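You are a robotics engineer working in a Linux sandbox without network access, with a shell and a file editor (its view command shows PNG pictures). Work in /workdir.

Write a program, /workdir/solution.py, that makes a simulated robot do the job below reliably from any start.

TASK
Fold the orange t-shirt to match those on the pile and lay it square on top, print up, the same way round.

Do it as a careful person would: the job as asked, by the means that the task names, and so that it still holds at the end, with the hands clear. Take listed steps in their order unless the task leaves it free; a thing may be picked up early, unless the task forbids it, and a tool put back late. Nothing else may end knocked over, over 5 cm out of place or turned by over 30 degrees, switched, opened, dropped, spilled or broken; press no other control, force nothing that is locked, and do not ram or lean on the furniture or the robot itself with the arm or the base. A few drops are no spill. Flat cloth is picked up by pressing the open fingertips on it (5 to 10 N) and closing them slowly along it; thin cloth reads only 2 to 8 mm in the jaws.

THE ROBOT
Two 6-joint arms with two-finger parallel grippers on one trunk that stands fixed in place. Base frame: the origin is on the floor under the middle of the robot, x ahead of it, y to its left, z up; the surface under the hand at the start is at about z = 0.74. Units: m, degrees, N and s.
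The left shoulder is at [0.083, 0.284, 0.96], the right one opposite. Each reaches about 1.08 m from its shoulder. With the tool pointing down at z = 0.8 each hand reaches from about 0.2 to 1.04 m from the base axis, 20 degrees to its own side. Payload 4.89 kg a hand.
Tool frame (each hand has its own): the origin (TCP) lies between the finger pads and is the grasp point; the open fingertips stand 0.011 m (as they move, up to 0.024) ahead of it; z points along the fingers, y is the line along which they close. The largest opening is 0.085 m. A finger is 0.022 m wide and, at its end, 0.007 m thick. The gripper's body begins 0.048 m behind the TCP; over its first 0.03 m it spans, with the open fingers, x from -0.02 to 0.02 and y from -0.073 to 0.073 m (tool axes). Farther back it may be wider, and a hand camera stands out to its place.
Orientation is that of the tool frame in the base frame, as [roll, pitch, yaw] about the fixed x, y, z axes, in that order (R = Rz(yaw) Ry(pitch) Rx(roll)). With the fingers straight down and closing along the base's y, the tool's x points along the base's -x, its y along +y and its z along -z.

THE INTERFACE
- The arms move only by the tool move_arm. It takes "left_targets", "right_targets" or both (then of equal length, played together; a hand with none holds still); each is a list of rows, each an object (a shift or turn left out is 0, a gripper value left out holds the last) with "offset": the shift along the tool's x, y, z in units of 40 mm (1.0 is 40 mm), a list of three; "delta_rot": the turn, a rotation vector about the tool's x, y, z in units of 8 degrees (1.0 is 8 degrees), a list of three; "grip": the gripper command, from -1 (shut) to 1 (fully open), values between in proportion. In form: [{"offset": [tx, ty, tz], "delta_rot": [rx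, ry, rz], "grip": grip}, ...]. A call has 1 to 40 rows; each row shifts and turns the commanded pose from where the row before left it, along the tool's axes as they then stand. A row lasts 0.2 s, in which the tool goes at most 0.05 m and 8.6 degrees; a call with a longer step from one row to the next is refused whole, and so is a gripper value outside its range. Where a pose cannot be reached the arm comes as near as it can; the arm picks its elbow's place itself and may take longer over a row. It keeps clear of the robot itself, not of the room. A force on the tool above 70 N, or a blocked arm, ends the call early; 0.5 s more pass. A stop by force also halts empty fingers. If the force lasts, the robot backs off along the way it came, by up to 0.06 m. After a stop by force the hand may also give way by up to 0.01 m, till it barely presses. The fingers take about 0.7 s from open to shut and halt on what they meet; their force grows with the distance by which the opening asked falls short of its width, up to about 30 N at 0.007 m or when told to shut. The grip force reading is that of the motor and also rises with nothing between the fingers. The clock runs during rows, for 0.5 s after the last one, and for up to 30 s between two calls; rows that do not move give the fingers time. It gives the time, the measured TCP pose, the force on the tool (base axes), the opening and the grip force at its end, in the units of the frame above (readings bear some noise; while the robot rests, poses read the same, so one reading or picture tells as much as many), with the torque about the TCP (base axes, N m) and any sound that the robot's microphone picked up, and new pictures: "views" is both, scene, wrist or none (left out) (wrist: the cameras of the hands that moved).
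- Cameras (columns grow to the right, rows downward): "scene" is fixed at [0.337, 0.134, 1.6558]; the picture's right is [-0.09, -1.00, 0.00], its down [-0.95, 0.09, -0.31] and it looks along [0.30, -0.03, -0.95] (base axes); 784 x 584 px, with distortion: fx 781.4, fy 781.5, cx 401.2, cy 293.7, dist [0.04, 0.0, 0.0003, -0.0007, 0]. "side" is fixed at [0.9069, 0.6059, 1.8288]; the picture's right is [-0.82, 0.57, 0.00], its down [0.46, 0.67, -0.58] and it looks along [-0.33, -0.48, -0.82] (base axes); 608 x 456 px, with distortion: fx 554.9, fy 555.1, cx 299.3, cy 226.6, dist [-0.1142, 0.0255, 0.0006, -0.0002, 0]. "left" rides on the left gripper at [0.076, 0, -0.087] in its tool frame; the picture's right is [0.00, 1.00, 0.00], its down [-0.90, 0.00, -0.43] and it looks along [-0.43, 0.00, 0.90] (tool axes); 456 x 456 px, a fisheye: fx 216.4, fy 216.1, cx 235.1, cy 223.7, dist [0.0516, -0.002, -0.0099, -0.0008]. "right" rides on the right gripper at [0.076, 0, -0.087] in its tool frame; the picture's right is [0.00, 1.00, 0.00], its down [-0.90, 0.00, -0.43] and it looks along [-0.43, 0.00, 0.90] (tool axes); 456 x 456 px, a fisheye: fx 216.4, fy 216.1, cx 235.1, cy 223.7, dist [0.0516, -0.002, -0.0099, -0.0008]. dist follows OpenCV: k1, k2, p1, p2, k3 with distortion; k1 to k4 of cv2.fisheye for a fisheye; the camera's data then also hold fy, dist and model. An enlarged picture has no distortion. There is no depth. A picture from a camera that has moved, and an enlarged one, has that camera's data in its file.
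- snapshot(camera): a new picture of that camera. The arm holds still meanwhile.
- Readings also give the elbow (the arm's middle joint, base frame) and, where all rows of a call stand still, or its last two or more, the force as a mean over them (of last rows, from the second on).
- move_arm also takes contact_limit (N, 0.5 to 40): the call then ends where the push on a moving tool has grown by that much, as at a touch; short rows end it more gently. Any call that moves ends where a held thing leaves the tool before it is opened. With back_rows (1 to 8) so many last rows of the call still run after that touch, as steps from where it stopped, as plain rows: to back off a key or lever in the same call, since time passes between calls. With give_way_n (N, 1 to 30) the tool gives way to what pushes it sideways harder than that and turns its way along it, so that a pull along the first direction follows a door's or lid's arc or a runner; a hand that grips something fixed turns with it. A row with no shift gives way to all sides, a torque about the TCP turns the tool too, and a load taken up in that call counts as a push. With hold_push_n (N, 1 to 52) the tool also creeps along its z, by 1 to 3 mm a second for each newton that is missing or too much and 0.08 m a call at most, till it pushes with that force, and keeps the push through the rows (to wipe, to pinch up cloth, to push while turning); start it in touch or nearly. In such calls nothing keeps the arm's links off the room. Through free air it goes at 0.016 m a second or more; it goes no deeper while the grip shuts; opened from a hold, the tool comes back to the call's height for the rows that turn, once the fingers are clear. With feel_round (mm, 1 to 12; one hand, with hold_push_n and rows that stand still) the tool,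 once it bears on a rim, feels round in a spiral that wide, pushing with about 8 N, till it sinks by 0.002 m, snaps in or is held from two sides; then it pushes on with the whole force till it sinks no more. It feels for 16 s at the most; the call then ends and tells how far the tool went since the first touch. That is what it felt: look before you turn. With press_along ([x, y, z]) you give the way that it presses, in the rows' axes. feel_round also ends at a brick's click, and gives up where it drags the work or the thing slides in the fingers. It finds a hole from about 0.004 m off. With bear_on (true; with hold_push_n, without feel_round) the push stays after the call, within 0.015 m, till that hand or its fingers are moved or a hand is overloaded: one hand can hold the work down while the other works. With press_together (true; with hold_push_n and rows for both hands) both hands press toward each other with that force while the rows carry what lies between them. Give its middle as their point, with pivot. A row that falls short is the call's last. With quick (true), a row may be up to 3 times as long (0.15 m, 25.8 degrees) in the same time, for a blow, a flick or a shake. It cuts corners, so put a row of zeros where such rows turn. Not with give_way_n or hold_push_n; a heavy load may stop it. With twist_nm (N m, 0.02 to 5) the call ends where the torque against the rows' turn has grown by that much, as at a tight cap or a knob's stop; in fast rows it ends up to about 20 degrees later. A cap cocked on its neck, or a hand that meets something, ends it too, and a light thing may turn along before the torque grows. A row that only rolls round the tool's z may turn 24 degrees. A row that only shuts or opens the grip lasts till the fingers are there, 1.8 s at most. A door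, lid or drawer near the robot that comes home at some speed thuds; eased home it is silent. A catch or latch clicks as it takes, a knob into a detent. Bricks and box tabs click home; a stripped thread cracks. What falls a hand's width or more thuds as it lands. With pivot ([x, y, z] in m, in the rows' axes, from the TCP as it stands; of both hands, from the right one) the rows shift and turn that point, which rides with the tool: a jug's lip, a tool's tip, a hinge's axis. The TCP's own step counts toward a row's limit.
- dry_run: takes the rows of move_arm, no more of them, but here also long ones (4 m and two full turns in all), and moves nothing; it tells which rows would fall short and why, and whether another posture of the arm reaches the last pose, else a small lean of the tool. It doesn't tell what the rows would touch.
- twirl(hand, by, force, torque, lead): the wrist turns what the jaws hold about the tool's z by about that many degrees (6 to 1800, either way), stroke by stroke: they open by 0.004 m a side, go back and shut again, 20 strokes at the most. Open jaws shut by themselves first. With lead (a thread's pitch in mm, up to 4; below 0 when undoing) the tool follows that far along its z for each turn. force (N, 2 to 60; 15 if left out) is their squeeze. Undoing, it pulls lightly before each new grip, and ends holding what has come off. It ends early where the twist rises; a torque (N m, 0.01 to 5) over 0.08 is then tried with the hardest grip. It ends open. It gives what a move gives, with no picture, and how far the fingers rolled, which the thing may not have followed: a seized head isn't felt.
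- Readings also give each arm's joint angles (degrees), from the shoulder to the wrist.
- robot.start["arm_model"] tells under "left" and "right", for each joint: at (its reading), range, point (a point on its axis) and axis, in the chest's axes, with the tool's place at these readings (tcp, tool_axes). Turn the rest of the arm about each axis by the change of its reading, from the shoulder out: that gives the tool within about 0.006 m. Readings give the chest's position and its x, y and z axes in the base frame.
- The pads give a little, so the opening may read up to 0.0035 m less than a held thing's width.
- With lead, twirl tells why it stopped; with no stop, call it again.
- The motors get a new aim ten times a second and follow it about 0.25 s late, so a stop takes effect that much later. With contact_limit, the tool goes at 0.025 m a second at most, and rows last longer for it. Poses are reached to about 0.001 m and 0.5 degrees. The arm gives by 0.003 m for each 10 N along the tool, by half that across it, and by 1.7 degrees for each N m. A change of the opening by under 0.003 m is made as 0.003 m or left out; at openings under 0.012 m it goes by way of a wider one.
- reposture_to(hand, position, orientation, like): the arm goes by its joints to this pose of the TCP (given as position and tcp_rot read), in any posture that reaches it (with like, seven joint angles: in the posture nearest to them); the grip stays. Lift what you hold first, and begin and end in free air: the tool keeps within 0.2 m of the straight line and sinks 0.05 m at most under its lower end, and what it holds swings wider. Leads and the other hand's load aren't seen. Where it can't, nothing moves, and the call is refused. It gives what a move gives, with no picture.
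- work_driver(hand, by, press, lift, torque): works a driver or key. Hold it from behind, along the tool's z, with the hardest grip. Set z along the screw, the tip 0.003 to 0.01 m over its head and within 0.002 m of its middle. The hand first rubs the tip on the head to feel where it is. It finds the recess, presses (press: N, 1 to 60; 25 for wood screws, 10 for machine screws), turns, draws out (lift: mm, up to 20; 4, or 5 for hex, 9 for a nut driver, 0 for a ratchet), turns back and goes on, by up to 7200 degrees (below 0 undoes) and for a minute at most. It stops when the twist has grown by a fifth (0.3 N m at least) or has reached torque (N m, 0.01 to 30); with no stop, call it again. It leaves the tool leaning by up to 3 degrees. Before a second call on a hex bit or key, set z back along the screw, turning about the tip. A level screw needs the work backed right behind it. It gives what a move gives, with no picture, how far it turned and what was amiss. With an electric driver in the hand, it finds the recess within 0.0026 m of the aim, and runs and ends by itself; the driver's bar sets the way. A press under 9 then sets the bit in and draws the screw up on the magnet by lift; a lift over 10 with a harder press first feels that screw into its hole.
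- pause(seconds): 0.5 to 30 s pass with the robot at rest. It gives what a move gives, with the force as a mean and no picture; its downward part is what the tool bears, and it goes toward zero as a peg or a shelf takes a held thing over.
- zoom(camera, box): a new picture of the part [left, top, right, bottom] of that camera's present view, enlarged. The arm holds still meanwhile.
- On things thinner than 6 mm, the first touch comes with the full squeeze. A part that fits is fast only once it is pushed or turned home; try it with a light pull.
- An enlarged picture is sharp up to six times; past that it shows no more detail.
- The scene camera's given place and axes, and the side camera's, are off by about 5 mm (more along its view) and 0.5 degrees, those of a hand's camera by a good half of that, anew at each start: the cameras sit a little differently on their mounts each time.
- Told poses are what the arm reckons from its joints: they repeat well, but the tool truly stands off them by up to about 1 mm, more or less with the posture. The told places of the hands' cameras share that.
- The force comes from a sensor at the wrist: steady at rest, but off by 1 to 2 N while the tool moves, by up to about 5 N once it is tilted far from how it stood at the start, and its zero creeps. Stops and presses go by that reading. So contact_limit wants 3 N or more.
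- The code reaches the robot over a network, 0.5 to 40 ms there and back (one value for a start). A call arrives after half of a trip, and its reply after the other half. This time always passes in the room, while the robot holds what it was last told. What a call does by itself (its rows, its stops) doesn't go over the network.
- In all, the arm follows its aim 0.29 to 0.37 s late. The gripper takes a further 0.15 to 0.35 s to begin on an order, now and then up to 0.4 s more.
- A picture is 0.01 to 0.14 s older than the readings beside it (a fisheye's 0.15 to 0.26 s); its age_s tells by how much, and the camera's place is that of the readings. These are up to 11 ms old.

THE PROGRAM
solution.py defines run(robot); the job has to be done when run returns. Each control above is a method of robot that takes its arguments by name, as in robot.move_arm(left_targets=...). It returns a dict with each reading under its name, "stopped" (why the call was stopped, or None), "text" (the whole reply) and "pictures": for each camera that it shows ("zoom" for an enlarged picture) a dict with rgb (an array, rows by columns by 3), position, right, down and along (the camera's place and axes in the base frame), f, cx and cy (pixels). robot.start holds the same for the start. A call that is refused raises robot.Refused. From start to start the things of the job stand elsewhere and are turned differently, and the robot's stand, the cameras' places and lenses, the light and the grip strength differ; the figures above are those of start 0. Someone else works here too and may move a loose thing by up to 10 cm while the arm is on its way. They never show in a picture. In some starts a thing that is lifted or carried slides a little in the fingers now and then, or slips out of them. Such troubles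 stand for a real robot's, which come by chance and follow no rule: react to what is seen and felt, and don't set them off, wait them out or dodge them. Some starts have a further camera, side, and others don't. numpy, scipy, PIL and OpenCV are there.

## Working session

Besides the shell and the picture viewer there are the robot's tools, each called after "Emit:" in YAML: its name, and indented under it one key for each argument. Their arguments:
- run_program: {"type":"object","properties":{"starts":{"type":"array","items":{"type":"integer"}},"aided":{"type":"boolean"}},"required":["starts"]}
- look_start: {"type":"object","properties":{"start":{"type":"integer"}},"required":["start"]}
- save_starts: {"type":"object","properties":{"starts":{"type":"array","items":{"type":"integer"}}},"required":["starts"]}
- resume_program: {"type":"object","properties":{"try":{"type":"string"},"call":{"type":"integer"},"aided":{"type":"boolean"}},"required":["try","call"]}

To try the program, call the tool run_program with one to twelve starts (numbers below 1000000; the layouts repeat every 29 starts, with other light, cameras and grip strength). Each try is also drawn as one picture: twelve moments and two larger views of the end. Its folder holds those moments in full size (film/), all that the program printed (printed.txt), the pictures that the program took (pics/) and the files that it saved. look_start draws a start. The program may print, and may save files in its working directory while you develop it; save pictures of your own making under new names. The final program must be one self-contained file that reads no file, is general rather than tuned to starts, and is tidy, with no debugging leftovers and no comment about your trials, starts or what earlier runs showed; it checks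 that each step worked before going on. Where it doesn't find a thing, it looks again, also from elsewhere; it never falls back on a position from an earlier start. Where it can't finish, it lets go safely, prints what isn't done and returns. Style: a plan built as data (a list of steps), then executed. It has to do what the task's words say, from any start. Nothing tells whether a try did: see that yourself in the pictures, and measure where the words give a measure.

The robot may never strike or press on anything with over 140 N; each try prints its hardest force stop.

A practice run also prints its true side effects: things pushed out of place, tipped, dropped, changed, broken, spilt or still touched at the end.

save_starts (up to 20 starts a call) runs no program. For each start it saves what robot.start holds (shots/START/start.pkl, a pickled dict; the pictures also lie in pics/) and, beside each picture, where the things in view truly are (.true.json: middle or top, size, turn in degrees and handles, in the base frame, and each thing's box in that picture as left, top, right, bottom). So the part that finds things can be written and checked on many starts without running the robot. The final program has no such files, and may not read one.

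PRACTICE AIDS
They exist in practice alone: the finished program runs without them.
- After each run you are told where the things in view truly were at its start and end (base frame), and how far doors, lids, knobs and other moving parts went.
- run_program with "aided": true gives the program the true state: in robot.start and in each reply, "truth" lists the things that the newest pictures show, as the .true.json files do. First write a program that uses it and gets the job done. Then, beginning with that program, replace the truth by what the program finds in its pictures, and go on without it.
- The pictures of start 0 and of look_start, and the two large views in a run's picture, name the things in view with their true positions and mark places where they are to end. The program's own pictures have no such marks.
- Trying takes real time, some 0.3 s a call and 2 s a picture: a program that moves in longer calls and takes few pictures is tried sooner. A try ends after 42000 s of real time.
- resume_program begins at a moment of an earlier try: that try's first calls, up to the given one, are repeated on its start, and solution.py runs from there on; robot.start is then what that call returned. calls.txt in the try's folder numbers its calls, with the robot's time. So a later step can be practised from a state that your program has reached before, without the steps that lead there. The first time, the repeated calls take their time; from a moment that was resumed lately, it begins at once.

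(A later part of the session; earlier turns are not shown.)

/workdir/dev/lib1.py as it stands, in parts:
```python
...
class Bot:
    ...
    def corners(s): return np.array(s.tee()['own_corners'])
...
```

View /workdir/view/a.jpg

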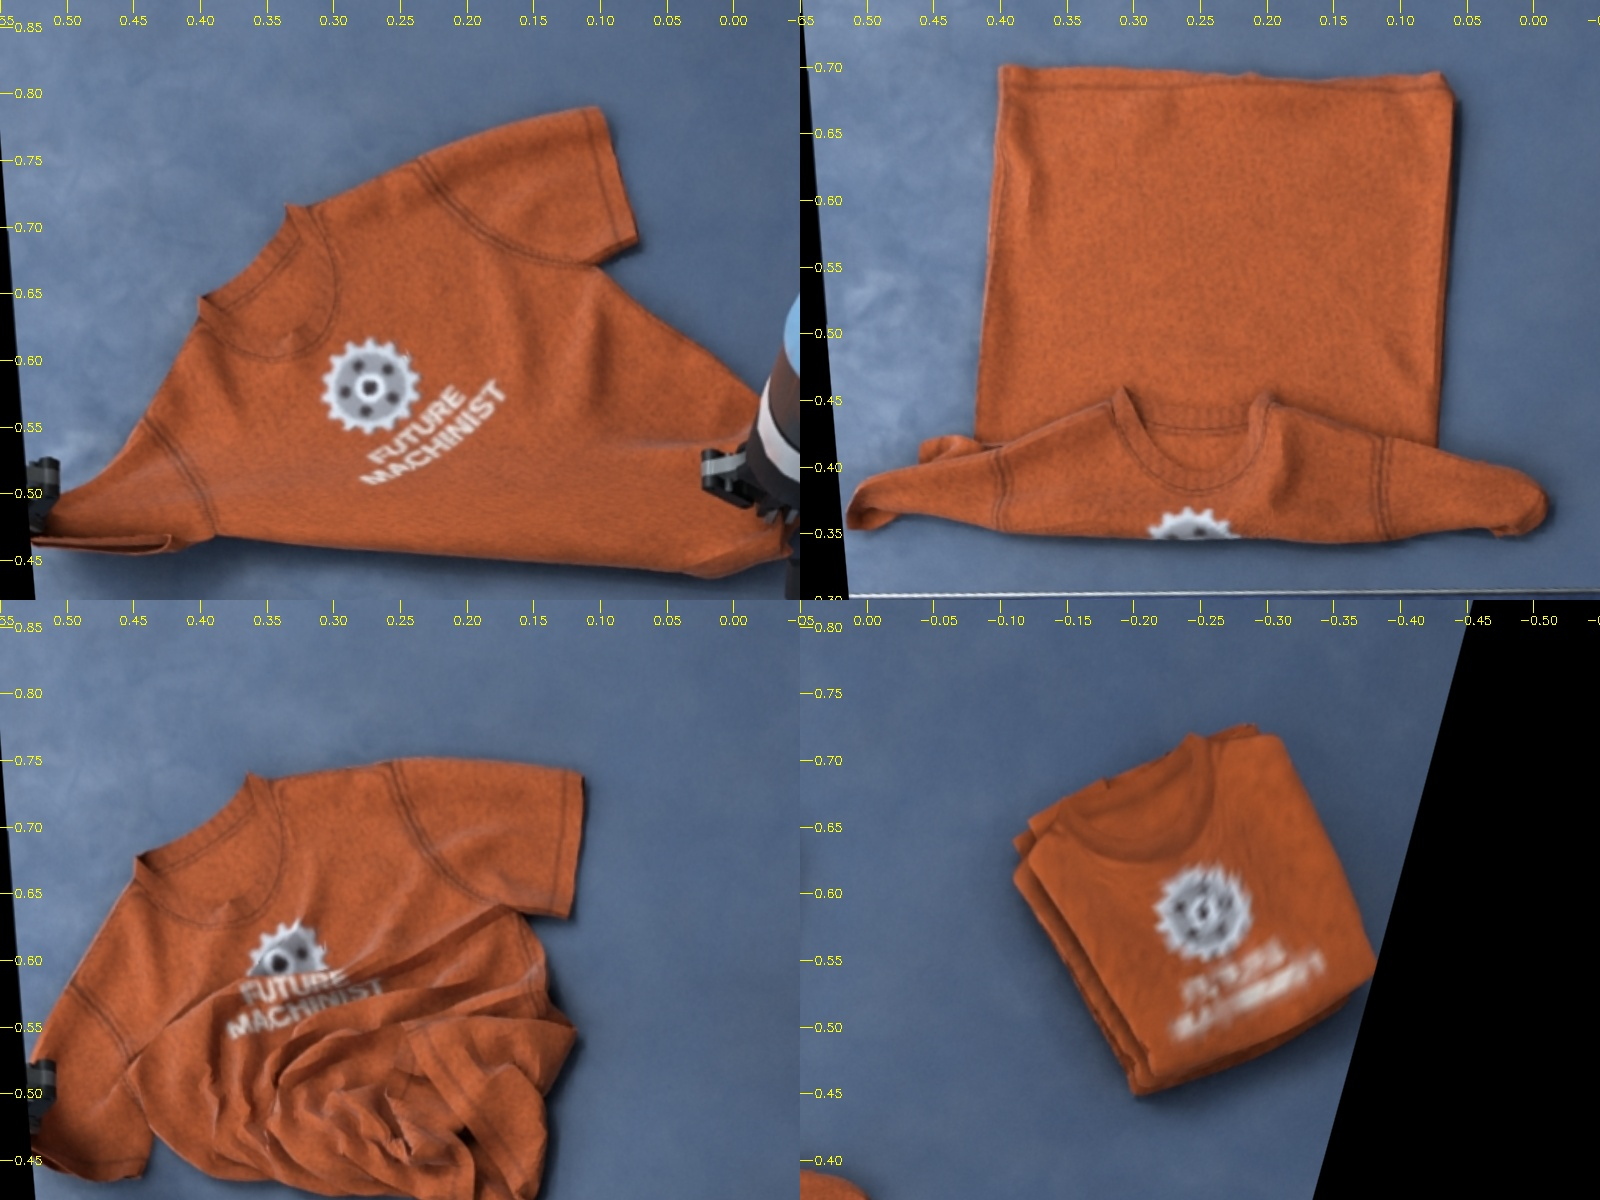

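```bash
cd /workdir; cat > dev/jit.py <<'E'
"""Tiny Python-subset -> x86-64 (AVX-512VL, 128 bit) compiler. Types: int (also pointers) and float4."""
import ast, inspect, ctypes, mmap, struct, textwrap, copy, numpy as np
INL={}; CONST={}
def inline(f):
    INL[f.__name__]=ast.parse(textwrap.dedent(inspect.getsource(f))).body[0]; return f
VF={'ld','ldf','dot','cross','sqrt','rsqrt','rcp','min','max','abs','X','Y','Z','W','tofloat','floor','sel','vec'}
class Exp(ast.NodeTransformer):
    n=0
    def inl(s,call,targets):
        d=copy.deepcopy(INL[call.func.id]); Exp.n+=1; out=[]
        stored={n.id for n in ast.walk(d) if isinstance(n,ast.Name) and isinstance(n.ctx,ast.Store)}
        m={v:f'{d.name}_{v}' for v in stored}
        for a,e in zip(d.args.args,call.args):
            if isinstance(e,ast.Name) and a.arg not in stored: m[a.arg]=e.id
            else: m[a.arg]=f'{d.name}_{a.arg}'; out.append(ast.Assign([ast.Name(m[a.arg],ast.Store())],e))
        for n in ast.walk(d):
            if isinstance(n,ast.Name) and n.id in m: n.id=m[n.id]
        for b in d.body:
            if isinstance(b,ast.Return):
                vs=b.value.elts if isinstance(b.value,ast.Tuple) else [b.value]
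                out+=[ast.Assign([t],v) for t,v in zip(targets,vs)]
            else:
                r=s.visit(b); out+=r if isinstance(r,list) else [r]
        return out
    def visit_Assign(s,n):
        if isinstance(n.value,ast.Call) and n.value.func.id in INL:
            t=n.targets[0]; return s.inl(n.value,t.elts if isinstance(t,ast.Tuple) else [t])
        return n
    def visit_Expr(s,n):
        if isinstance(n.value,ast.Call) and n.value.func.id in INL: return s.inl(n.value,[])
        return n
    def visit_AugAssign(s,n): return ast.Assign([n.target],ast.BinOp(ast.Name(n.target.id,ast.Load()),n.op,n.value))
class C:
    IT=[0,1,2,6,7]
    def __init__(s,fd):
        s.b=bytearray(); s.lab={}; s.fix=[]; s.nl=0; s.loops=[]; s.data=np.zeros(4096*4+16,'u1'); s.off=1024; s.cs={}
        s.base=s.data.ctypes.data+(-s.data.ctypes.data)%16; s.o0=s.base-s.data.ctypes.data
        fd=Exp().visit(fd); s.ty={a.arg:'i' for a in fd.args.args}; use={a:0 for a in s.ty}
        def walk(body,w):
            for n in body:
                if isinstance(n,ast.Assign):
                    t=s.t(n.value); k=n.targets[0].id; assert s.ty.setdefault(k,t)==t,k
                if isinstance(n,ast.For): s.ty[n.target.id]='i'; n.end=f'_e{id(n)}'; s.ty[n.end]='i'; use[n.end]=w; use[n.target.id]=use.get(n.target.id,0)+w*8
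                heads=[n] if not hasattr(n,'body') else [n.iter if isinstance(n,ast.For) else n.test]
                for h in heads:
                    for m in ast.walk(h):
                        if isinstance(m,ast.Name): use[m.id]=use.get(m.id,0)+w
                if hasattr(n,'body'): walk(n.body,w*(0.7 if isinstance(n,ast.If) else 4)); walk(n.orelse,w*0.7)
        walk(fd.body,1)
        s.loc={}; gi=[3,8,9,10,11,12,13,14,15]; gv=list(range(9,32))
        for k in sorted(s.ty,key=lambda k:-use.get(k,0)):
            p=gi if s.ty[k]=='i' else gv
            if p: s.loc[k]=p.pop(0)
            else: s.loc[k]=(5,None,1,s.off); s.off+=16
        for r in (3,5,12,13,14,15): s.e(*([0x41] if r>7 else []),0x50+(r&7))
        s.e(0x48,0xBD); s.b+=struct.pack('<Q',s.base)
        s.data[s.o0+516:s.o0+520]=np.frombuffer(struct.pack('<I',0x9FC0),'u1')
        s.gp([0x0F,0xAE],3,(5,None,1,512),0); s.gp([0x0F,0xAE],2,(5,None,1,516),0)
        for i,a in enumerate(fd.args.args): s.gp([0x8B],0,(5,None,1,8*i)); s.gp([0x89],0,s.loc[a.arg])
        s.ret=s.L(); s.block(fd.body); s.at(s.ret)
        s.gp([0x0F,0xAE],2,(5,None,1,512),0)
        for r in (15,14,13,12,5,3): s.e(*([0x41] if r>7 else []),0x58+(r&7))
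        s.e(0xC3)
        for p,l in s.fix: s.b[p:p+4]=struct.pack('<i',s.lab[l]-p-4)
    def e(s,*b): s.b+=bytes(b)
    def L(s): s.nl+=1; return s.nl
    def at(s,l): s.lab[l]=len(s.b)
    def j(s,l,cc=None):
        s.e(*([0xE9] if cc is None else [0x0F,0x80+cc])); s.fix.append((len(s.b),l)); s.e(0,0,0,0)
    def modrm(s,r,m):
        if isinstance(m,int): s.e(0xC0|(r&7)<<3|m&7); return
        b,i,sc,d=m; s.e(0x84|(r&7)<<3,{1:0,2:1,4:2,8:3}[sc]<<6|((4 if i is None else i)&7)<<3|b&7); s.b+=struct.pack('<i',d)
    def gp(s,op,r,m,w=1):
        B,X=(m>>3,0) if isinstance(m,int) else (m[0]>>3,(m[1] or 0)>>3)
        s.e(0x40|w<<3|(r>>3)<<2|X<<1|B,*op); s.modrm(r,m)
    def ev(s,op,r,v,m,mp=1,pp=0,w=0,imm=None,k=0):
        B,X=((m>>3)&1,m>>4) if isinstance(m,int) else (m[0]>>3,(m[1] or 0)>>3)
        v=v or 0
        s.e(0x62,(~((r>>3&1)<<7|X<<6|B<<5|(r>>4)<<4)&0xF0)|mp,w<<7|(~v&15)<<3|4|pp,(~(v>>4)&1)<<3|k,op); s.modrm(r,m)
        if imm is not None: s.e(imm)
    def cv(s,n):
        if isinstance(n,ast.Constant): return n.value
        if isinstance(n,ast.Name) and n.id in CONST and n.id not in s.ty: return CONST[n.id]
        if isinstance(n,ast.UnaryOp) and isinstance(n.op,ast.USub) and s.cv(n.operand) is not None: return -s.cv(n.operand)
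    def t(s,n):
        c=s.cv(n)
        if c is not None: return 'i' if isinstance(c,int) else 'v'
        if isinstance(n,ast.Name): return s.ty[n.id]
        if isinstance(n,ast.BinOp): return 'v' if 'v' in (s.t(n.left),s.t(n.right)) else 'i'
        if isinstance(n,ast.UnaryOp): return s.t(n.operand)
        if isinstance(n,ast.Call): return 'v' if n.func.id in VF else 'i'
        raise TypeError(ast.dump(n))
    def const(s,v):
        k=np.array(v,'f4').tobytes() if not isinstance(v,bytes) else v
        if k not in s.cs: s.cs[k]=(5,None,1,s.off); s.data[s.o0+s.off:s.o0+s.off+16]=np.frombuffer(k,'u1'); s.off+=16
        return s.cs[k]
    def iop(s,n,d):
        if isinstance(n,ast.Name) and n.id in s.loc: assert s.ty[n.id]=='i',n.id; return s.loc[n.id]
        s.ie(n,d); return s.IT[d]
    def ireg(s,n,d):
        o=s.iop(n,d)
        if isinstance(o,int): return o
        s.gp([0x8B],s.IT[d],o); return s.IT[d]
    def addr(s,p,i,size,d):
        b=s.ireg(p,d); c=s.cv(i)
        if c is not None: return (b,None,1,c*size)
        c=0
        if isinstance(i,ast.BinOp) and isinstance(i.op,ast.Add) and s.cv(i.right) is not None: c=s.cv(i.right); i=i.left
        x=s.ireg(i,d+1)
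        if size==16: s.gp([0x8D],s.IT[d+1],(x,x,1,0)); return (b,s.IT[d+1],8,c*16)
        return (b,x,size,c*size)
    def ie(s,n,d):
        r=s.IT[d]; c=s.cv(n)
        if c is not None: s.gp([0xC7],0,r); s.b+=struct.pack('<i',c)
        elif isinstance(n,ast.Name): assert s.ty[n.id]=='i',n.id; s.gp([0x8B],r,s.loc[n.id])
        elif isinstance(n,ast.UnaryOp): s.ie(n.operand,d); s.gp([0xF7],3,r)
        elif isinstance(n,ast.BinOp):
            s.ie(n.left,d); k=type(n.op)
            if k in (ast.LShift,ast.RShift): s.gp([0xC1],4 if k is ast.LShift else 7,r); s.e(s.cv(n.right))
            else: s.gp({ast.Add:[3],ast.Sub:[0x2B],ast.Mult:[0x0F,0xAF],ast.BitAnd:[0x23],ast.BitOr:[0x0B],ast.BitXor:[0x33]}[k],r,s.iop(n.right,d+1))
        elif n.func.id=='ldi': s.gp([0x63],r,s.addr(*n.args,4,d))
        elif n.func.id=='toint': s.ev(0x2C,r,None,s.vreg(n.args[0],0),pp=2,w=1)
        else: raise TypeError(n.func.id)
    def vop(s,n,d):
        c=s.cv(n)
        if c is not None: return s.const([c]*4)
        if isinstance(n,ast.Name): assert s.ty[n.id]=='v',n.id; return s.loc[n.id]
        if isinstance(n,ast.Call) and n.func.id=='vec': return s.const([s.cv(a) for a in n.args])
        s.ve(n,d,d); return d
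    def vreg(s,n,d):
        o=s.vop(n,d)
        if isinstance(o,int): return o
        s.ev(0x10,d,None,o); return d
    def ve(s,n,d,r):
        assert d<8
        P=lambda r,a,i:s.ev(4,r,None,a,3,1,imm=i)
        if s.cv(n) is not None or isinstance(n,ast.Name) or (isinstance(n,ast.Call) and n.func.id=='vec'): s.ev(0x10,r,None,s.vop(n,d))
        elif isinstance(n,ast.UnaryOp): s.ev(0x57,r,s.vreg(n.operand,d),s.const([-0.0]*4))
        elif isinstance(n,ast.BinOp):
            a=s.vreg(n.left,d); s.ev({ast.Add:0x58,ast.Mult:0x59,ast.Sub:0x5C,ast.Div:0x5E}[type(n.op)],r,a,s.vop(n.right,d+1))
        else:
            f=n.func.id; A=n.args
            if f=='ld': s.ev(0x10,r,None,s.addr(*A,16,0))
            elif f=='ldf': s.ev(0x18,r,None,s.addr(*A,4,0),2,1)
            elif f in 'XYZW': P(r,s.vop(A[0],d),0x55*'XYZW'.index(f))
            elif f in('min','max'): a=s.vreg(A[0],d); s.ev(0x5D if f=='min' else 0x5F,r,a,s.vop(A[1],d+1))
            elif f=='abs': s.ev(0x54,r,s.vreg(A[0],d),s.const(b'\xff\xff\xff\x7f'*4))
            elif f=='sqrt': s.ev(0x51,r,None,s.vop(A[0],d))
            elif f=='rsqrt': s.ev(0x4E,r,None,s.vop(A[0],d),2,1)
            elif f=='rcp': s.ev(0x4C,r,None,s.vop(A[0],d),2,1)
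            elif f=='floor': s.ev(8,r,None,s.vop(A[0],d),3,1,imm=9)
            elif f=='tofloat': x=s.ireg(A[0],0); s.ev(0x57,d,d,d); s.ev(0x2A,d,d,x,pp=2,w=1); P(r,d,0)
            elif f=='dot':
                a=s.vreg(A[0],d); s.ev(0x59,d,a,s.vop(A[1],d+1)); P(d+1,d,0xB1); s.ev(0x58,d,d,d+1); P(d+1,d,0x4E); s.ev(0x58,r,d,d+1)
            elif f=='cross':
                assert d<6
                a=s.vreg(A[0],d); b=s.vreg(A[1],d+1); P(d+2,b,0xC9); s.ev(0x59,d+2,d+2,a); P(d,a,0xC9); s.ev(0x59,d,d,b); s.ev(0x5C,d,d+2,d); P(r,d,0xC9)
            elif f=='sel':
                c=A[0]; x=s.vreg(A[1],d); y=s.vreg(A[2],d+1); a=s.vreg(c.left,d+2); s.ev(0xC2,1,a,s.vop(c.comparators[0],d+3),imm={ast.Lt:1,ast.LtE:2,ast.Gt:14,ast.GtE:13}[type(c.ops[0])]); s.ev(0x65,r,y,x,2,1,k=1)
            else: raise TypeError(f)
    def cond(s,n,l,want):
        if isinstance(n,ast.BoolOp):
            if isinstance(n.op,ast.Or)==want:
                for v in n.values: s.cond(v,l,want)
            else:
                k=s.L()
                for v in n.values[:-1]: s.cond(v,k,not want)
                s.cond(n.values[-1],l,want); s.at(k)
        elif isinstance(n,ast.UnaryOp): s.cond(n.operand,l,not want)
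        elif isinstance(n,ast.Call):
            c=n.args[0]; a=s.vreg(c.left,0); s.ev(0xC2,1,a,s.vop(c.comparators[0],1),imm={ast.Lt:1,ast.Gt:14}[type(c.ops[0])]); s.e(0xC5,0xF8,0x98,0xC9); s.j(l,5 if want else 4)
        else:
            a,b,k=n.left,n.comparators[0],type(n.ops[0])
            if 'v' in (s.t(a),s.t(b)): x=s.vreg(a,0); s.ev(0x2E,x,None,s.vop(b,1)); cc={ast.Lt:2,ast.GtE:3,ast.Eq:4,ast.NotEq:5,ast.LtE:6,ast.Gt:7}[k]
            else: x=s.ireg(a,0); s.gp([0x3B],x,s.iop(b,1)); cc={ast.Lt:12,ast.GtE:13,ast.Eq:4,ast.NotEq:5,ast.LtE:14,ast.Gt:15}[k]
            s.j(l,cc if want else cc^1)
    def assign(s,k,v):
        o=s.loc[k]
        if s.ty[k]=='i': s.gp([0x89],s.ireg(v,0),o)
        elif isinstance(o,int): s.ve(v,0,o)
        else: s.ev(0x11,s.vreg(v,0),None,o)
    def block(s,body):
        for n in body:
            if isinstance(n,ast.Assign): s.assign(n.targets[0].id,n.value)
            elif isinstance(n,ast.Expr):
                if isinstance(n.value,ast.Constant): continue
                f=n.value.func.id; p,i,v=n.value.args
                if f=='sti': r=s.ireg(v,0); s.gp([0x89],r,s.addr(p,i,4,1),0)
                else: r=s.vreg(v,0); s.ev(0x11,r,None,s.addr(p,i,16 if f=='st' else 4,0),pp=0 if f=='st' else 2)
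            elif isinstance(n,ast.If):
                a,b=s.L(),s.L(); s.cond(n.test,a,False); s.block(n.body)
                if n.orelse: s.j(b)
                s.at(a); s.block(n.orelse); s.at(b)
            elif isinstance(n,ast.For):
                A=n.iter.args; lo,hi=(ast.Constant(0),A[0]) if len(A)==1 else A[:2]; stp=s.cv(A[2]) if len(A)>2 else 1
                s.assign(n.target.id,lo); s.assign(n.end,hi); top,nx,end=s.L(),s.L(),s.L(); s.at(top)
                s.cond(ast.Compare(ast.Name(n.target.id),[ast.Lt()],[ast.Name(n.end)]),end,False)
                s.loops.append((nx,end)); s.block(n.body); s.loops.pop(); s.at(nx); s.gp([0x81],0,s.loc[n.target.id]); s.b+=struct.pack('<i',stp); s.j(top); s.at(end)
            elif isinstance(n,ast.While):
                top,end=s.L(),s.L(); s.at(top); s.cond(n.test,end,False); s.loops.append((top,end)); s.block(n.body); s.loops.pop(); s.j(top); s.at(end)
            elif isinstance(n,ast.Continue): s.j(s.loops[-1][0])
            elif isinstance(n,ast.Break): s.j(s.loops[-1][1])
            elif isinstance(n,ast.Return): s.ie(n.value,0); s.j(s.ret)
            else: raise TypeError(ast.dump(n))
def jit(f):
    c=C(ast.parse(textwrap.dedent(inspect.getsource(f))).body[0])
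    m=mmap.mmap(-1,len(c.b)+64,prot=7); m.write(bytes(c.b))
    fn=ctypes.CFUNCTYPE(ctypes.c_int64)(ctypes.addressof(ctypes.c_char.from_buffer(m)))
    args=c.data[c.o0:c.o0+512].view('i8')
    def call(*a):
        args[:len(a)]=[x.ctypes.data if isinstance(x,np.ndarray) else x for x in a]
        return fn()
    def bind(*a):
        v=np.array([x.ctypes.data if isinstance(x,np.ndarray) else x for x in a],'i8'); n=len(v)
        def g(*more):
            args[:n]=v
            if more: args[n:n+len(more)]=more
            return fn()
        g.keep=a; return g
    call.keep=(m,c); call.bind=bind
    return call
E
cat > dev/cloth.py <<'E'
"""Rough XPBD two-layer t-shirt. Coordinates are relative to ORG."""
import numpy as np, cv2
from scipy.spatial import Delaunay, cKDTree
from jit import jit, inline, CONST
ORG=np.array([0.6,0.0,0.74])
NECK=(0.053,0.0); SH=(0.147,0.045); ST=(0.267,0.122); SU=(0.208,0.213); AP=(0.169,0.190); HEM=(0.168,0.468)
def make_mesh(sp=0.013):
    def seg(a,b):
        n=max(1,round(np.hypot(a[0]-b[0],a[1]-b[1])/sp)); return [np.array(a)+(np.array(b)-np.array(a))*i/n for i in range(n)]
    m=lambda p:(-p[0],p[1]); panels=[]
    for face,depth in ((0,0.055),(1,0.010)):
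        pts=[]; tag=[]
        def add(a,b,name,seam):
            for i,p in enumerate(seg(a,b)): pts.append(p); tag.append((name,i) if seam or i==0 else None)
        for a,b,nm,sm in [(NECK,SH,'a',1),(SH,ST,'b',1),(ST,SU,'c',0),(SU,AP,'d',1),(AP,HEM,'e',1),(HEM,m(HEM),'f',0),(m(HEM),m(AP),'g',1),(m(AP),m(SU),'h',1),(m(SU),m(ST),'i',0),(m(ST),m(SH),'j',1),(m(SH),m(NECK),'k',1)]: add(a,b,nm,sm)
        n=13 if face==0 else 8
        for i in range(n):
            t=np.pi*i/n
            pts.append(np.array([-NECK[0]*np.cos(t),depth*np.sin(t)]) if face==0 else np.array([-NECK[0]*(1-2*i/n),depth*np.sin(t)])); tag.append(('n',0) if i==0 else None)
        poly=np.array(pts,'f4'); nb=len(pts); rng=np.random.default_rng(face)
        for r,v in enumerate(np.arange(0.003*face,0.47,sp*0.866)):
            for u in np.arange(-22,23)*sp+(r%2)*sp/2+face*sp/4:
                if cv2.pointPolygonTest(poly*1000,(float(u*1000),float(v*1000)),True)>sp*550: pts.append(np.array([u,v])+rng.normal(0,sp*.08,2)); tag.append(None)
        P=np.array(pts)
        for it in range(4):
            T=Delaunay(P).simplices
            cr=(P[T[:,1]]-P[T[:,0]]); c2=P[T[:,2]]-P[T[:,0]]; ar=np.abs(cr[:,0]*c2[:,1]-cr[:,1]*c2[:,0])
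            T=T[[cv2.pointPolygonTest(poly*1000,tuple(map(float,c*1000)),False)>0 and a>1e-6 for c,a in zip(P[T].mean(1),ar)]]
            if it<2:
                S=np.zeros_like(P); n=np.zeros(len(P)); np.add.at(S,T.ravel(),np.repeat(P[T].mean(1),3,0)); np.add.at(n,T.ravel(),1); P[nb:]=0.6*P[nb:]+0.4*(S/np.maximum(n,1)[:,None])[nb:]
        panels.append((P,T if face==0 else T[:,::-1],tag))
    uv=[]; face=[]; ids={}; tris=[]; tf=[]
    for f,(P,T,tag) in enumerate(panels):
        ix=[]
        for p,t in zip(P,tag):
            if t in ids: ix.append(ids[t]); face[ids[t]]=0
            else:
                if t: ids[t]=len(uv)
                ix.append(len(uv)); uv.append(p); face.append(1-2*f)
        tris.append(np.array(ix)[T]); tf+=[f]*len(T)
    return np.array(uv),np.array(face),np.vstack(tris).astype('i4'),np.array(tf)
def colour_order(idx,N):
    used=[set() for _ in range(N)]; col=[]
    for r in idx:
        c=0; u=set().union(*[used[i] for i in r])
        while c in u: c+=1
        col.append(c)
        for i in r: used[i].add(c)
    return np.argsort(col,kind='stable')
# P: 0 dt,1 h,2 mu self,3 mu table,4 alpha stretch,5 alpha squeeze,6 drag,7 damp, 8 margin, 9 horizon, 10 mu finger, 11 edge damping
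@inline
def closest_pt(p,a,b,c):
    ab=b-a; ac=c-a; ap=p-a
    d1=dot(ab,ap); d2=dot(ac,ap); aa=dot(ab,ab); bb=dot(ab,ac); cc=dot(ac,ac)
    q=1.0/(aa*cc-bb*bb+1e-16); s=(cc*d1-bb*d2)*q; t=(aa*d2-bb*d1)*q
    if s<0.0:
        s=0.0; t=min(max(d2/cc,0.0),1.0)
    elif t<0.0:
        t=0.0; s=min(max(d1/aa,0.0),1.0)
    elif s+t>1.0:
        t=min(max((d2-d1-bb+aa)/(aa+cc-2.0*bb),0.0),1.0); s=1.0-t
    return s,t,ap-ab*s-ac*t
@inline
def closest_ee(a,b,c,d):
    u=b-a; v=d-c; r=a-c
    aa=dot(u,u); bb=dot(u,v); ee=dot(v,v); cc=dot(u,r); ff=dot(v,r)
    s=min(max((bb*ff-cc*ee)/(aa*ee-bb*bb+1e-13),0.0),1.0)
    t=min(max((bb*s+ff)/ee,0.0),1.0)
    s=min(max((bb*t-cc)/aa,0.0),1.0)
    return s,t,r+u*s-v*t
@inline
def cell(p):
    g=floor(p*vec(50.0,50.0,50.0,0.0))
    return toint(X(g)),toint(Y(g)),toint(Z(g))
@jit
def build(x,idx,n,k,cen,start,items,keys,scen):
    for i in range(32770): sti(start,i,0)
    for i in range(n):
        p=ld(x,ldi(idx,i*k))+ld(x,ldi(idx,i*k+1))
        if k==3: p=(p+ld(x,ldi(idx,i*k+2)))*0.333333
        else: p=p*0.5
        st(cen,i,p); a,b,c=cell(p)
        h=((a&31)<<10)+((b&31)<<5)+((c+4)&31); sti(keys,i,h); sti(start,h+2,ldi(start,h+2)+1)
    for i in range(32769): sti(start,i+1,ldi(start,i+1)+ldi(start,i))
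    for i in range(n):
        h=ldi(keys,i)+1; j=ldi(start,h); sti(items,j,i); st(scen,j,ld(cen,i)); sti(start,h,j+1)
    return 0
@jit
def broad_pt(x,N,T,ruv,tuv,start,items,scen,P,out,cap):
    R=ldf(P,1)+ldf(P,8); Q=R+0.0095; Q2=Q*Q; R2=R*R; n=0
    for i in range(N):
        p=ld(x,i); u=ld(ruv,i); a0,b0,c0=cell(p-Q); a1,b1,c1=cell(p+Q)
        for a in range(a0,a1+1):
            for b in range(b0,b1+1):
                for c in range(c0,c1+1):
                    h=((a&31)<<10)+((b&31)<<5)+((c+4)&31)
                    for j in range(ldi(start,h),ldi(start,h+1)):
                        d=ld(scen,j)-p
                        if dot(d,d)>Q2: continue
                        t=ldi(items,j); d=ld(tuv,t)-u
                        if dot(d,d)<0.0003: continue
                        t=t*3; i1=ldi(T,t); i2=ldi(T,t+1); i3=ldi(T,t+2)
                        s1,s2,d=closest_pt(p,ld(x,i1),ld(x,i2),ld(x,i3))
                        if dot(d,d)<R2 and n<cap and i!=i1 and i!=i2 and i!=i3:
                            sti(out,n,i); sti(out,n+1,i1); sti(out,n+2,i2); sti(out,n+3,i3); n+=4
    return n
@jit
def broad_ee(x,N,E,euv,start,items,scen,P,out,cap):
    R=ldf(P,1)+ldf(P,8); Q=sqrt(R*R+0.00019); Q2=Q*Q; R2=R*R; n=0
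    for k in range(N):
        p=ld(scen,k); i=ldi(items,k); u=ld(euv,i); a0,b0,c0=cell(p-Q); a1,b1,c1=cell(p+Q)
        i0=ldi(E,i+i); i1=ldi(E,i+i+1); pa=ld(x,i0); pb=ld(x,i1)
        for a in range(a0,a1+1):
            for b in range(b0,b1+1):
                for c in range(c0,c1+1):
                    h=((a&31)<<10)+((b&31)<<5)+((c+4)&31); lo=ldi(start,h)
                    if lo<=k: lo=k+1
                    for j in range(lo,ldi(start,h+1)):
                        d=ld(scen,j)-p
                        if dot(d,d)>Q2: continue
                        t=ldi(items,j); d=ld(euv,t)-u
                        if dot(d,d)<0.0004: continue
                        i2=ldi(E,t+t); i3=ldi(E,t+t+1)
                        s1,s2,d=closest_ee(pa,pb,ld(x,i2),ld(x,i3))
                        if dot(d,d)<R2 and n<cap and i0!=i2 and i0!=i3 and i1!=i2 and i1!=i3:
                            sti(out,n,i0); sti(out,n+1,i1); sti(out,n+2,i2); sti(out,n+3,i3); n+=4
    return n
@inline
def emit(v,w,K,n,src,j,i0,i1,i2,i3,k,d,h,hor):
    l2=dot(d,d); q=rsqrt(l2+1e-14); nn=d*q
    rv=ld(v,i0)*X(k)+ld(v,i1)*Y(k)+ld(v,i2)*Z(k)+ld(v,i3)*W(k)
    if l2*q<h+0.0005+hor*(0.4*sqrt(dot(rv,rv))+max(-dot(rv,nn),0.0)) and n<900000:
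        kw=k*(ldf(w,i0)*vec(1.0,0.0,0.0,0.0)+ldf(w,i1)*vec(0.0,1.0,0.0,0.0)+ldf(w,i2)*vec(0.0,0.0,1.0,0.0)+ldf(w,i3)*vec(0.0,0.0,0.0,1.0))
        st(K,n,ld(src,j>>2)); st(K,n+1,k); st(K,n+2,kw/(dot(kw,k)+0.05)); st(K,n+3,nn); n+=4
    return n
@jit
def narrow(x,v,w,P,K,A,B,na,nb):
    h=ldf(P,1); hor=ldf(P,9); n=0
    for j in range(0,na,4):
        i0=ldi(A,j); i1=ldi(A,j+1); i2=ldi(A,j+2); i3=ldi(A,j+3)
        s,t,d=closest_pt(ld(x,i0),ld(x,i1),ld(x,i2),ld(x,i3))
        k=vec(1.0,-1.0,0.0,0.0)+s*vec(0.0,1.0,-1.0,0.0)+t*vec(0.0,1.0,0.0,-1.0)
        n=emit(v,w,K,n,A,j,i0,i1,i2,i3,k,d,h,hor)
    for j in range(0,nb,4):
        i0=ldi(B,j); i1=ldi(B,j+1); i2=ldi(B,j+2); i3=ldi(B,j+3)
        s,t,d=closest_ee(ld(x,i0),ld(x,i1),ld(x,i2),ld(x,i3))
        if min(min(s,t),1.0-max(s,t))<0.01: continue
        k=vec(1.0,0.0,-1.0,0.0)+s*vec(-1.0,1.0,0.0,0.0)+t*vec(0.0,0.0,1.0,-1.0)
        n=emit(v,w,K,n,B,j,i0,i1,i2,i3,k,d,h,hor)
    return n
@jit
def normals(x,N,T,nt,nr):
    for i in range(N): st(nr,i,0.0)
    for j in range(0,nt*3,3):
        a=ldi(T,j); b=ldi(T,j+1); c=ldi(T,j+2); p=ld(x,a); n=cross(ld(x,b)-p,ld(x,c)-p)
        st(nr,a,ld(nr,a)+n); st(nr,b,ld(nr,b)+n); st(nr,c,ld(nr,c)+n)
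    for i in range(N):
        n=ld(nr,i); st(nr,i,n*rsqrt(dot(n,n)+1e-16))
    return 0
@jit
def predict(x,xp,v,nr,N,P):
    dt=ldf(P,0); g=vec(0.0,0.0,-9.81,0.0)*dt; cd=ldf(P,6)*dt; dm=1.0-ldf(P,7)*dt
    for i in range(N):
        p=ld(x,i); st(xp,i,p); n=ld(nr,i); u=ld(v,i); s=dot(u,n)
        u=(u-n*(s*min(cd*(abs(s)+0.2),0.5)))*dm+g
        st(x,i,p+u*dt)
    return 0
@jit
def edges(x,xp,w,E,L,ne,P):
    al=ldf(P,4); ac=ldf(P,5); ga=ldf(P,11)
    for j in range(ne):
        a=ldi(E,j+j); b=ldi(E,j+j+1); p=ld(x,a); q=ld(x,b); d=q-p; l=sqrt(dot(d,d)+1e-14); wa=ldf(w,a); wb=ldf(w,b)
        c=l-ldf(L,j); d=d*(c*rcp(l*(wa+wb+sel(c>0.0,al,ac))))
        st(x,a,p+d*wa); st(x,b,q-d*wb)
    return 0
@jit
def bends(x,xp,w,B,K,nb,P):
    ga=ldf(P,11)
    for j in range(nb):
        k=ld(K,j); m=j*4; a=ldi(B,m); b=ldi(B,m+1); c=ldi(B,m+2); d=ldi(B,m+3)
        pa=ld(x,a); pb=ld(x,b); pc=ld(x,c); pd=ld(x,d); ka=X(k); kb=Y(k); kc=Z(k); kd=W(k)
        o=ld(xp,a); e=(pb-pa)*kb+(pc-pa)*kc+(pd-pa)*kd
        e=e+(e-(ld(xp,b)-o)*kb-(ld(xp,c)-o)*kc-(ld(xp,d)-o)*kd)*ga
        st(x,a,pa-e*(ka*ldf(w,a))); st(x,b,pb-e*(kb*ldf(w,b))); st(x,c,pc-e*(kc*ldf(w,c))); st(x,d,pd-e*(kd*ldf(w,d)))
    return 0
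@jit
def contacts(x,xp,K,P,n):
    h=ldf(P,1); mu=ldf(P,2)
    for j in range(0,n,4):
        m=j*4; a=ldi(K,m); b=ldi(K,m+1); c=ldi(K,m+2); d=ldi(K,m+3); k=ld(K,j+1); nn=ld(K,j+3)
        pa=ld(x,a); pb=ld(x,b); pc=ld(x,c); pd=ld(x,d); kb=Y(k); kc=Z(k); kd=W(k)
        r=(pb-pa)*kb+(pc-pa)*kc+(pd-pa)*kd; lam=h-dot(r,nn)
        if lam>0.0:
            lam=min(lam,0.0003); o=ld(xp,a)
            t=r-(ld(xp,b)-o)*kb-(ld(xp,c)-o)*kc-(ld(xp,d)-o)*kd; t=t-nn*dot(t,nn)
            e=nn*lam-t*min(1.0,mu*lam*rsqrt(dot(t,t)+1e-20)); k=ld(K,j+2)
            st(x,a,pa+e*X(k)); st(x,b,pb+e*Y(k)); st(x,c,pc+e*Z(k)); st(x,d,pd+e*W(k))
    return 0
@jit
def boxes(x,xp,w,N,BX,P,nb):
    # per box 8 rows: centre, 3 axes, half size, shift per substep, (mu, radius^2), spare
    for j in range(0,nb*8,8):
        sh=ld(BX,j+5); c=ld(BX,j)+sh; st(BX,j,c); ax=ld(BX,j+1); ay=ld(BX,j+2); az=ld(BX,j+3); hs=ld(BX,j+4); mu=X(ld(BX,j+6)); r2=Y(ld(BX,j+6))
        for i in range(N):
            p=ld(x,i); d=p-c
            if dot(d,d)>r2: continue
            u=dot(d,az); l=Z(hs)-abs(u)
            if l<0.0: continue
            n=az*sel(u>0.0,1.0,-1.0); u=dot(d,ax); m=X(hs)-abs(u)
            if m<0.0: continue
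            if m<l:
                l=m; n=ax*sel(u>0.0,1.0,-1.0)
            u=dot(d,ay); m=Y(hs)-abs(u)
            if m<0.0 or ldf(w,i)<0.1: continue
            if m<l:
                l=m; n=ay*sel(u>0.0,1.0,-1.0)
            l=min(l,0.0005); t=p-ld(xp,i)-sh; t=t-n*dot(t,n)
            st(x,i,p+n*l-t*min(1.0,mu*l*rsqrt(dot(t,t)+1e-20)))
    return 0
@jit
def pins(x,I,G,F,n,mode):
    for j in range(n):
        i=ldi(I,j); g=ld(G,j+j)
        if mode==0:
            g=g+ld(G,j+j+1); st(G,j+j,g)
        else: st(F,j,ld(F,j)+ld(x,i)-g)
        st(x,i,g)
    return 0
@jit
def finish(x,xp,v,N,P):
    q=1.0/ldf(P,0)
    for i in range(N):
        u=(ld(x,i)-ld(xp,i))*q; st(v,i,u*min(1.0,4.0*rsqrt(dot(u,u)+1e-12)))
    return 0
@jit
def spread(x,x0,N,out):
    s=0.0; m=0.0
    for i in range(N): s=s+ld(x,i)-ld(x0,i)
    s=s/tofloat(N)
    for i in range(N):
        d=ld(x,i)-ld(x0,i)-s; m=max(m,dot(d,d))
    st(out,0,sqrt(m)); return 0
def f4(a):
    o=np.zeros((len(a),4),'f4'); o[:,:a.shape[1]]=a; return o
class Cloth:
    def __init__(s,B=4e-6,mu=0.5,mut=0.5,h=0.002,dt=0.0005,drag=4.0,damp=0.3,squeeze=10.0,seam=0.3):
        s.uv,s.face,s.T,s.tf=uv,face,T,tf=make_mesh(); N=s.N=len(uv); s.dt=dt; s.mut=mut
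        ed={}
        for t,f in zip(T,tf):
            for k in range(3): ed.setdefault(tuple(sorted((t[k],t[(k+1)%3]))),[]).append((t[(k+2)%3],f))
        E=np.array(list(ed),'i4'); s.E=E=np.ascontiguousarray(E[colour_order(E,N)]); s.L=np.linalg.norm(uv[E[:,0]]-uv[E[:,1]],axis=1).astype('f4')
        s.m=0.056/N; Bi=[]; Bk=[]
        cr=lambda a,b:abs(a[0]*b[1]-a[1]*b[0]); cot=lambda a,b:a@b/cr(a,b)
        for (a,b),o in ed.items():
            if len(o)!=2: continue
            c,d=o[0][0],o[1][0]; e0=uv[b]-uv[a]; e1=uv[c]-uv[a]; e2=uv[d]-uv[a]; e3=uv[c]-uv[b]; e4=uv[d]-uv[b]
            c1,c2,c3,c4=cot(e0,e1),cot(e0,e2),cot(-e0,e3),cot(-e0,e4); A=(cr(e0,e1)+cr(e0,e2))/2
            k=np.array([c3+c4,c1+c2,-c1-c3,-c2-c4])*np.sqrt(B*(1 if o[0][1]==o[1][1] else seam)/A*dt*dt/s.m)
            Bi.append((a,b,c,d)); Bk.append(k/np.sqrt(1+5*k@k))
        o=colour_order(Bi,N); s.Bi=np.array(Bi,'i4')[o].copy(); s.Bk=np.array(Bk,'f4')[o].copy()
        s.P=np.array([dt,h,mu,mut,0.02,s.m/dt/dt/squeeze,drag,damp,0.005,0.004,0.8,4.0],'f4')
        s.x=f4(np.c_[uv[:,1]-0.23,uv[:,0],0.003+face*0.00125]); s.xp=s.x.copy(); s.v=s.x*0; s.nr=s.x*0; s.w=np.ones(N,'f4'); s.x0=s.x+9*np.random.rand(N,4).astype('f4')
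        r=np.c_[uv,face*0.02]; s.ruv=f4(r); s.tuv=f4(r[T].mean(1)); s.euv=f4(r[E].mean(1))
        Z=lambda n,t='i4':np.zeros(n,t); M=len(E)
        s.start=Z(32800); s.items=Z(M); s.keys=Z(M); s.cen=Z((M,4),'f4'); s.scen=Z((M,4),'f4'); s.A=Z(1000000); s.Bc=Z(3000000); s.K=Z((900100,4),'f4'); s.o=Z(4,'f4')
        s.BX=Z((16,8,4),'f4'); s.I=Z(N); s.G=Z((N,2,4),'f4'); s.F=Z((N,4),'f4'); s.np=0; s.nb=0
        x,xp,v,w,P=s.x,s.xp,s.v,s.w,s.P
        s.k=[predict.bind(x,xp,v,s.nr,N,P),edges.bind(x,xp,w,s.E,s.L,M,P),bends.bind(x,xp,w,s.Bi,s.Bk,len(s.Bi),P),contacts.bind(x,xp,s.K,P),boxes.bind(x,xp,w,N,s.BX,P),finish.bind(x,xp,v,N,P),pins.bind(x,s.I,s.G,s.F),narrow.bind(x,v,w,P,s.K,s.A,s.Bc),spread.bind(x,s.x0,N,s.o)]
        near=lambda p:int(np.argmin(np.hypot(*(uv-p).T)+(face>0)*1e-4))
        s.corners=[near((-HEM[0],HEM[1])),near(HEM),near((ST[0],ST[1])),near((-ST[0],ST[1]))]; s.neck=near((0,0.01)); s.stat=[0,0,0]
    def pts(s): return s.x[:,:3]+ORG
    def set_box(s,j,c,R,half,mu,c1=None,n=1):
        b=s.BX[j]; b[0,:3]=c-ORG; b[1:4,:3]=R.T; b[4,:3]=half; b[5,:3]=0 if c1 is None else (c1-c)/n; b[6,:2]=mu,np.dot(half,half)
    def set_pins(s,idx,target,n):
        s.np=k=len(idx); s.w[:]=1
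        if k:
            s.I[:k]=idx; s.w[idx]=0.01; s.G[:k,0]=s.x[idx]; s.G[:k,1,:3]=(target-ORG-s.x[idx,:3])/n; s.F[:k]=0
    def advance(s,n):
        pr,ed,be,co,bo,fi,pi,na,sp=s.k; left=n; normals(s.x,s.N,s.T,len(s.T),s.nr)
        while left>0:
            vm=float(np.sqrt(np.einsum('ij,ij->i',s.v-s.v.mean(0),s.v-s.v.mean(0)).max())); k=min(left,int(np.clip(0.0025/(vm+1e-6)/s.dt,4,20))); s.P[9]=k*s.dt*1.3
            sp()
            if s.o[0]+vm*k*s.dt*0.5>0.004:
                build(s.x,s.T,len(s.T),3,s.cen,s.start,s.items,s.keys,s.scen); s.na=broad_pt(s.x,s.N,s.T,s.ruv,s.tuv,s.start,s.items,s.scen,s.P,s.A,len(s.A)-8)
                build(s.x,s.E,len(s.E),2,s.cen,s.start,s.items,s.keys,s.scen); s.ne=broad_ee(s.x,len(s.E),s.E,s.euv,s.start,s.items,s.scen,s.P,s.Bc,len(s.Bc)-8)
                s.x0[:]=s.x; s.stat[0]+=1
            nc=na(s.na,s.ne); s.stat[1]+=1; s.stat[2]=nc//4
            for _ in range(k):
                pr()
                if s.np: pi(s.np,0)
                be(); ed(); co(nc); bo(s.nb)
                if s.np: pi(s.np,1)
                fi()
            left-=k
        return s.F[:s.np,:3]*(s.m*100/s.dt**2/n)
E
cat > dev/t1.py <<'E'
import sys,time; sys.path.insert(0,'/workdir/dev')
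from cloth import *
c=Cloth(); print(c.N,len(c.T),len(c.E),c.L.min(),c.L.max())
c.set_box(0,np.array([0.6,0,0.641]),np.eye(3),np.array([.375,.7,.1]),0.5); c.nb=1
def run(T,idx=[],vel=(0,0,0)):
    t=time.time()
    for i in range(int(T/0.01)):
        c.set_pins(idx,c.pts()[idx]+np.array(vel)*0.01,20); F=c.advance(20)
    print(round((time.time()-t)/T,2),'x',c.stat,c.na//4,c.ne//4,'F',F.sum(0).round(2),'zmax',c.pts()[:,2].max().round(4),'v',abs(c.v).max().round(3),c.pts()[c.corners].round(3).tolist())
run(1); run(1)
idx=list(np.where(np.hypot(*(c.uv-c.uv[c.corners[3]]).T)<0.02)[0])
run(2.7,idx,(0,0.05,0.24)); run(1,idx); run(1,idx); run(2.4,idx,(0,0,-0.24)); run(1); run(1)
E
python3 dev/t1.py
```

```text
2269 4437 6708 0.0074050524 0.02113414
0.41 x [1, 100, 9545] 13247 32337 F [0. 0. 0.] zmax 0.7441 v 0.0 [[0.838, -0.168, 0.741], [0.838, 0.168, 0.741], [0.492, 0.267, 0.742], [0.492, -0.267, 0.742]]
0.4 x [1, 200, 9543] 13247 32337 F [0. 0. 0.] zmax 0.7441 v 0.0 [[0.838, -0.168, 0.741], [0.838, 0.168, 0.741], [0.492, 0.267, 0.742], [0.492, -0.267, 0.742]]
1.09 x [244, 737, 2894] 9652 24637 F [ 0.    0.01 -0.55] zmax 1.3917 v 0.291 [[0.497, -0.143, 1.008], [0.567, -0.154, 0.847], [0.451, -0.096, 0.87], [0.492, -0.132, 1.39]]
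1.03 x [325, 929, 4022] 10550 27007 F [ 0.   -0.   -0.52] zmax 1.3917 v 0.153 [[0.479, -0.149, 1.009], [0.516, -0.194, 0.849], [0.438, -0.112, 0.87], [0.492, -0.132, 1.39]]
0.52 x [350, 1029, 4233] 10655 27198 F [-0.   -0.01 -0.54] zmax 1.3917 v 0.117 [[0.493, -0.158, 1.009], [0.537, -0.187, 0.848], [0.448, -0.131, 0.87], [0.492, -0.132, 1.39]]
2.01 x [682, 1735, 4407] 19353 51897 F [-0.04 -0.03  0.12] zmax 0.8728 v 0.688 [[0.48, -0.183, 0.744], [0.539, -0.168, 0.741], [0.443, -0.093, 0.741], [0.492, -0.132, 0.814]]
1.02 x [723, 1883, 3700] 18369 48905 F [0. 0. 0.] zmax 0.8737 v 0.028 [[0.478, -0.183, 0.742], [0.539, -0.168, 0.741], [0.443, -0.093, 0.741], [0.485, -0.135, 0.816]]
0.42 x [726, 1985, 3570] 18334 48939 F [0. 0. 0.] zmax 0.8737 v 0.03 [[0.479, -0.183, 0.742], [0.539, -0.168, 0.741], [0.444, -0.093, 0.741], [0.485, -0.135, 0.815]]
```

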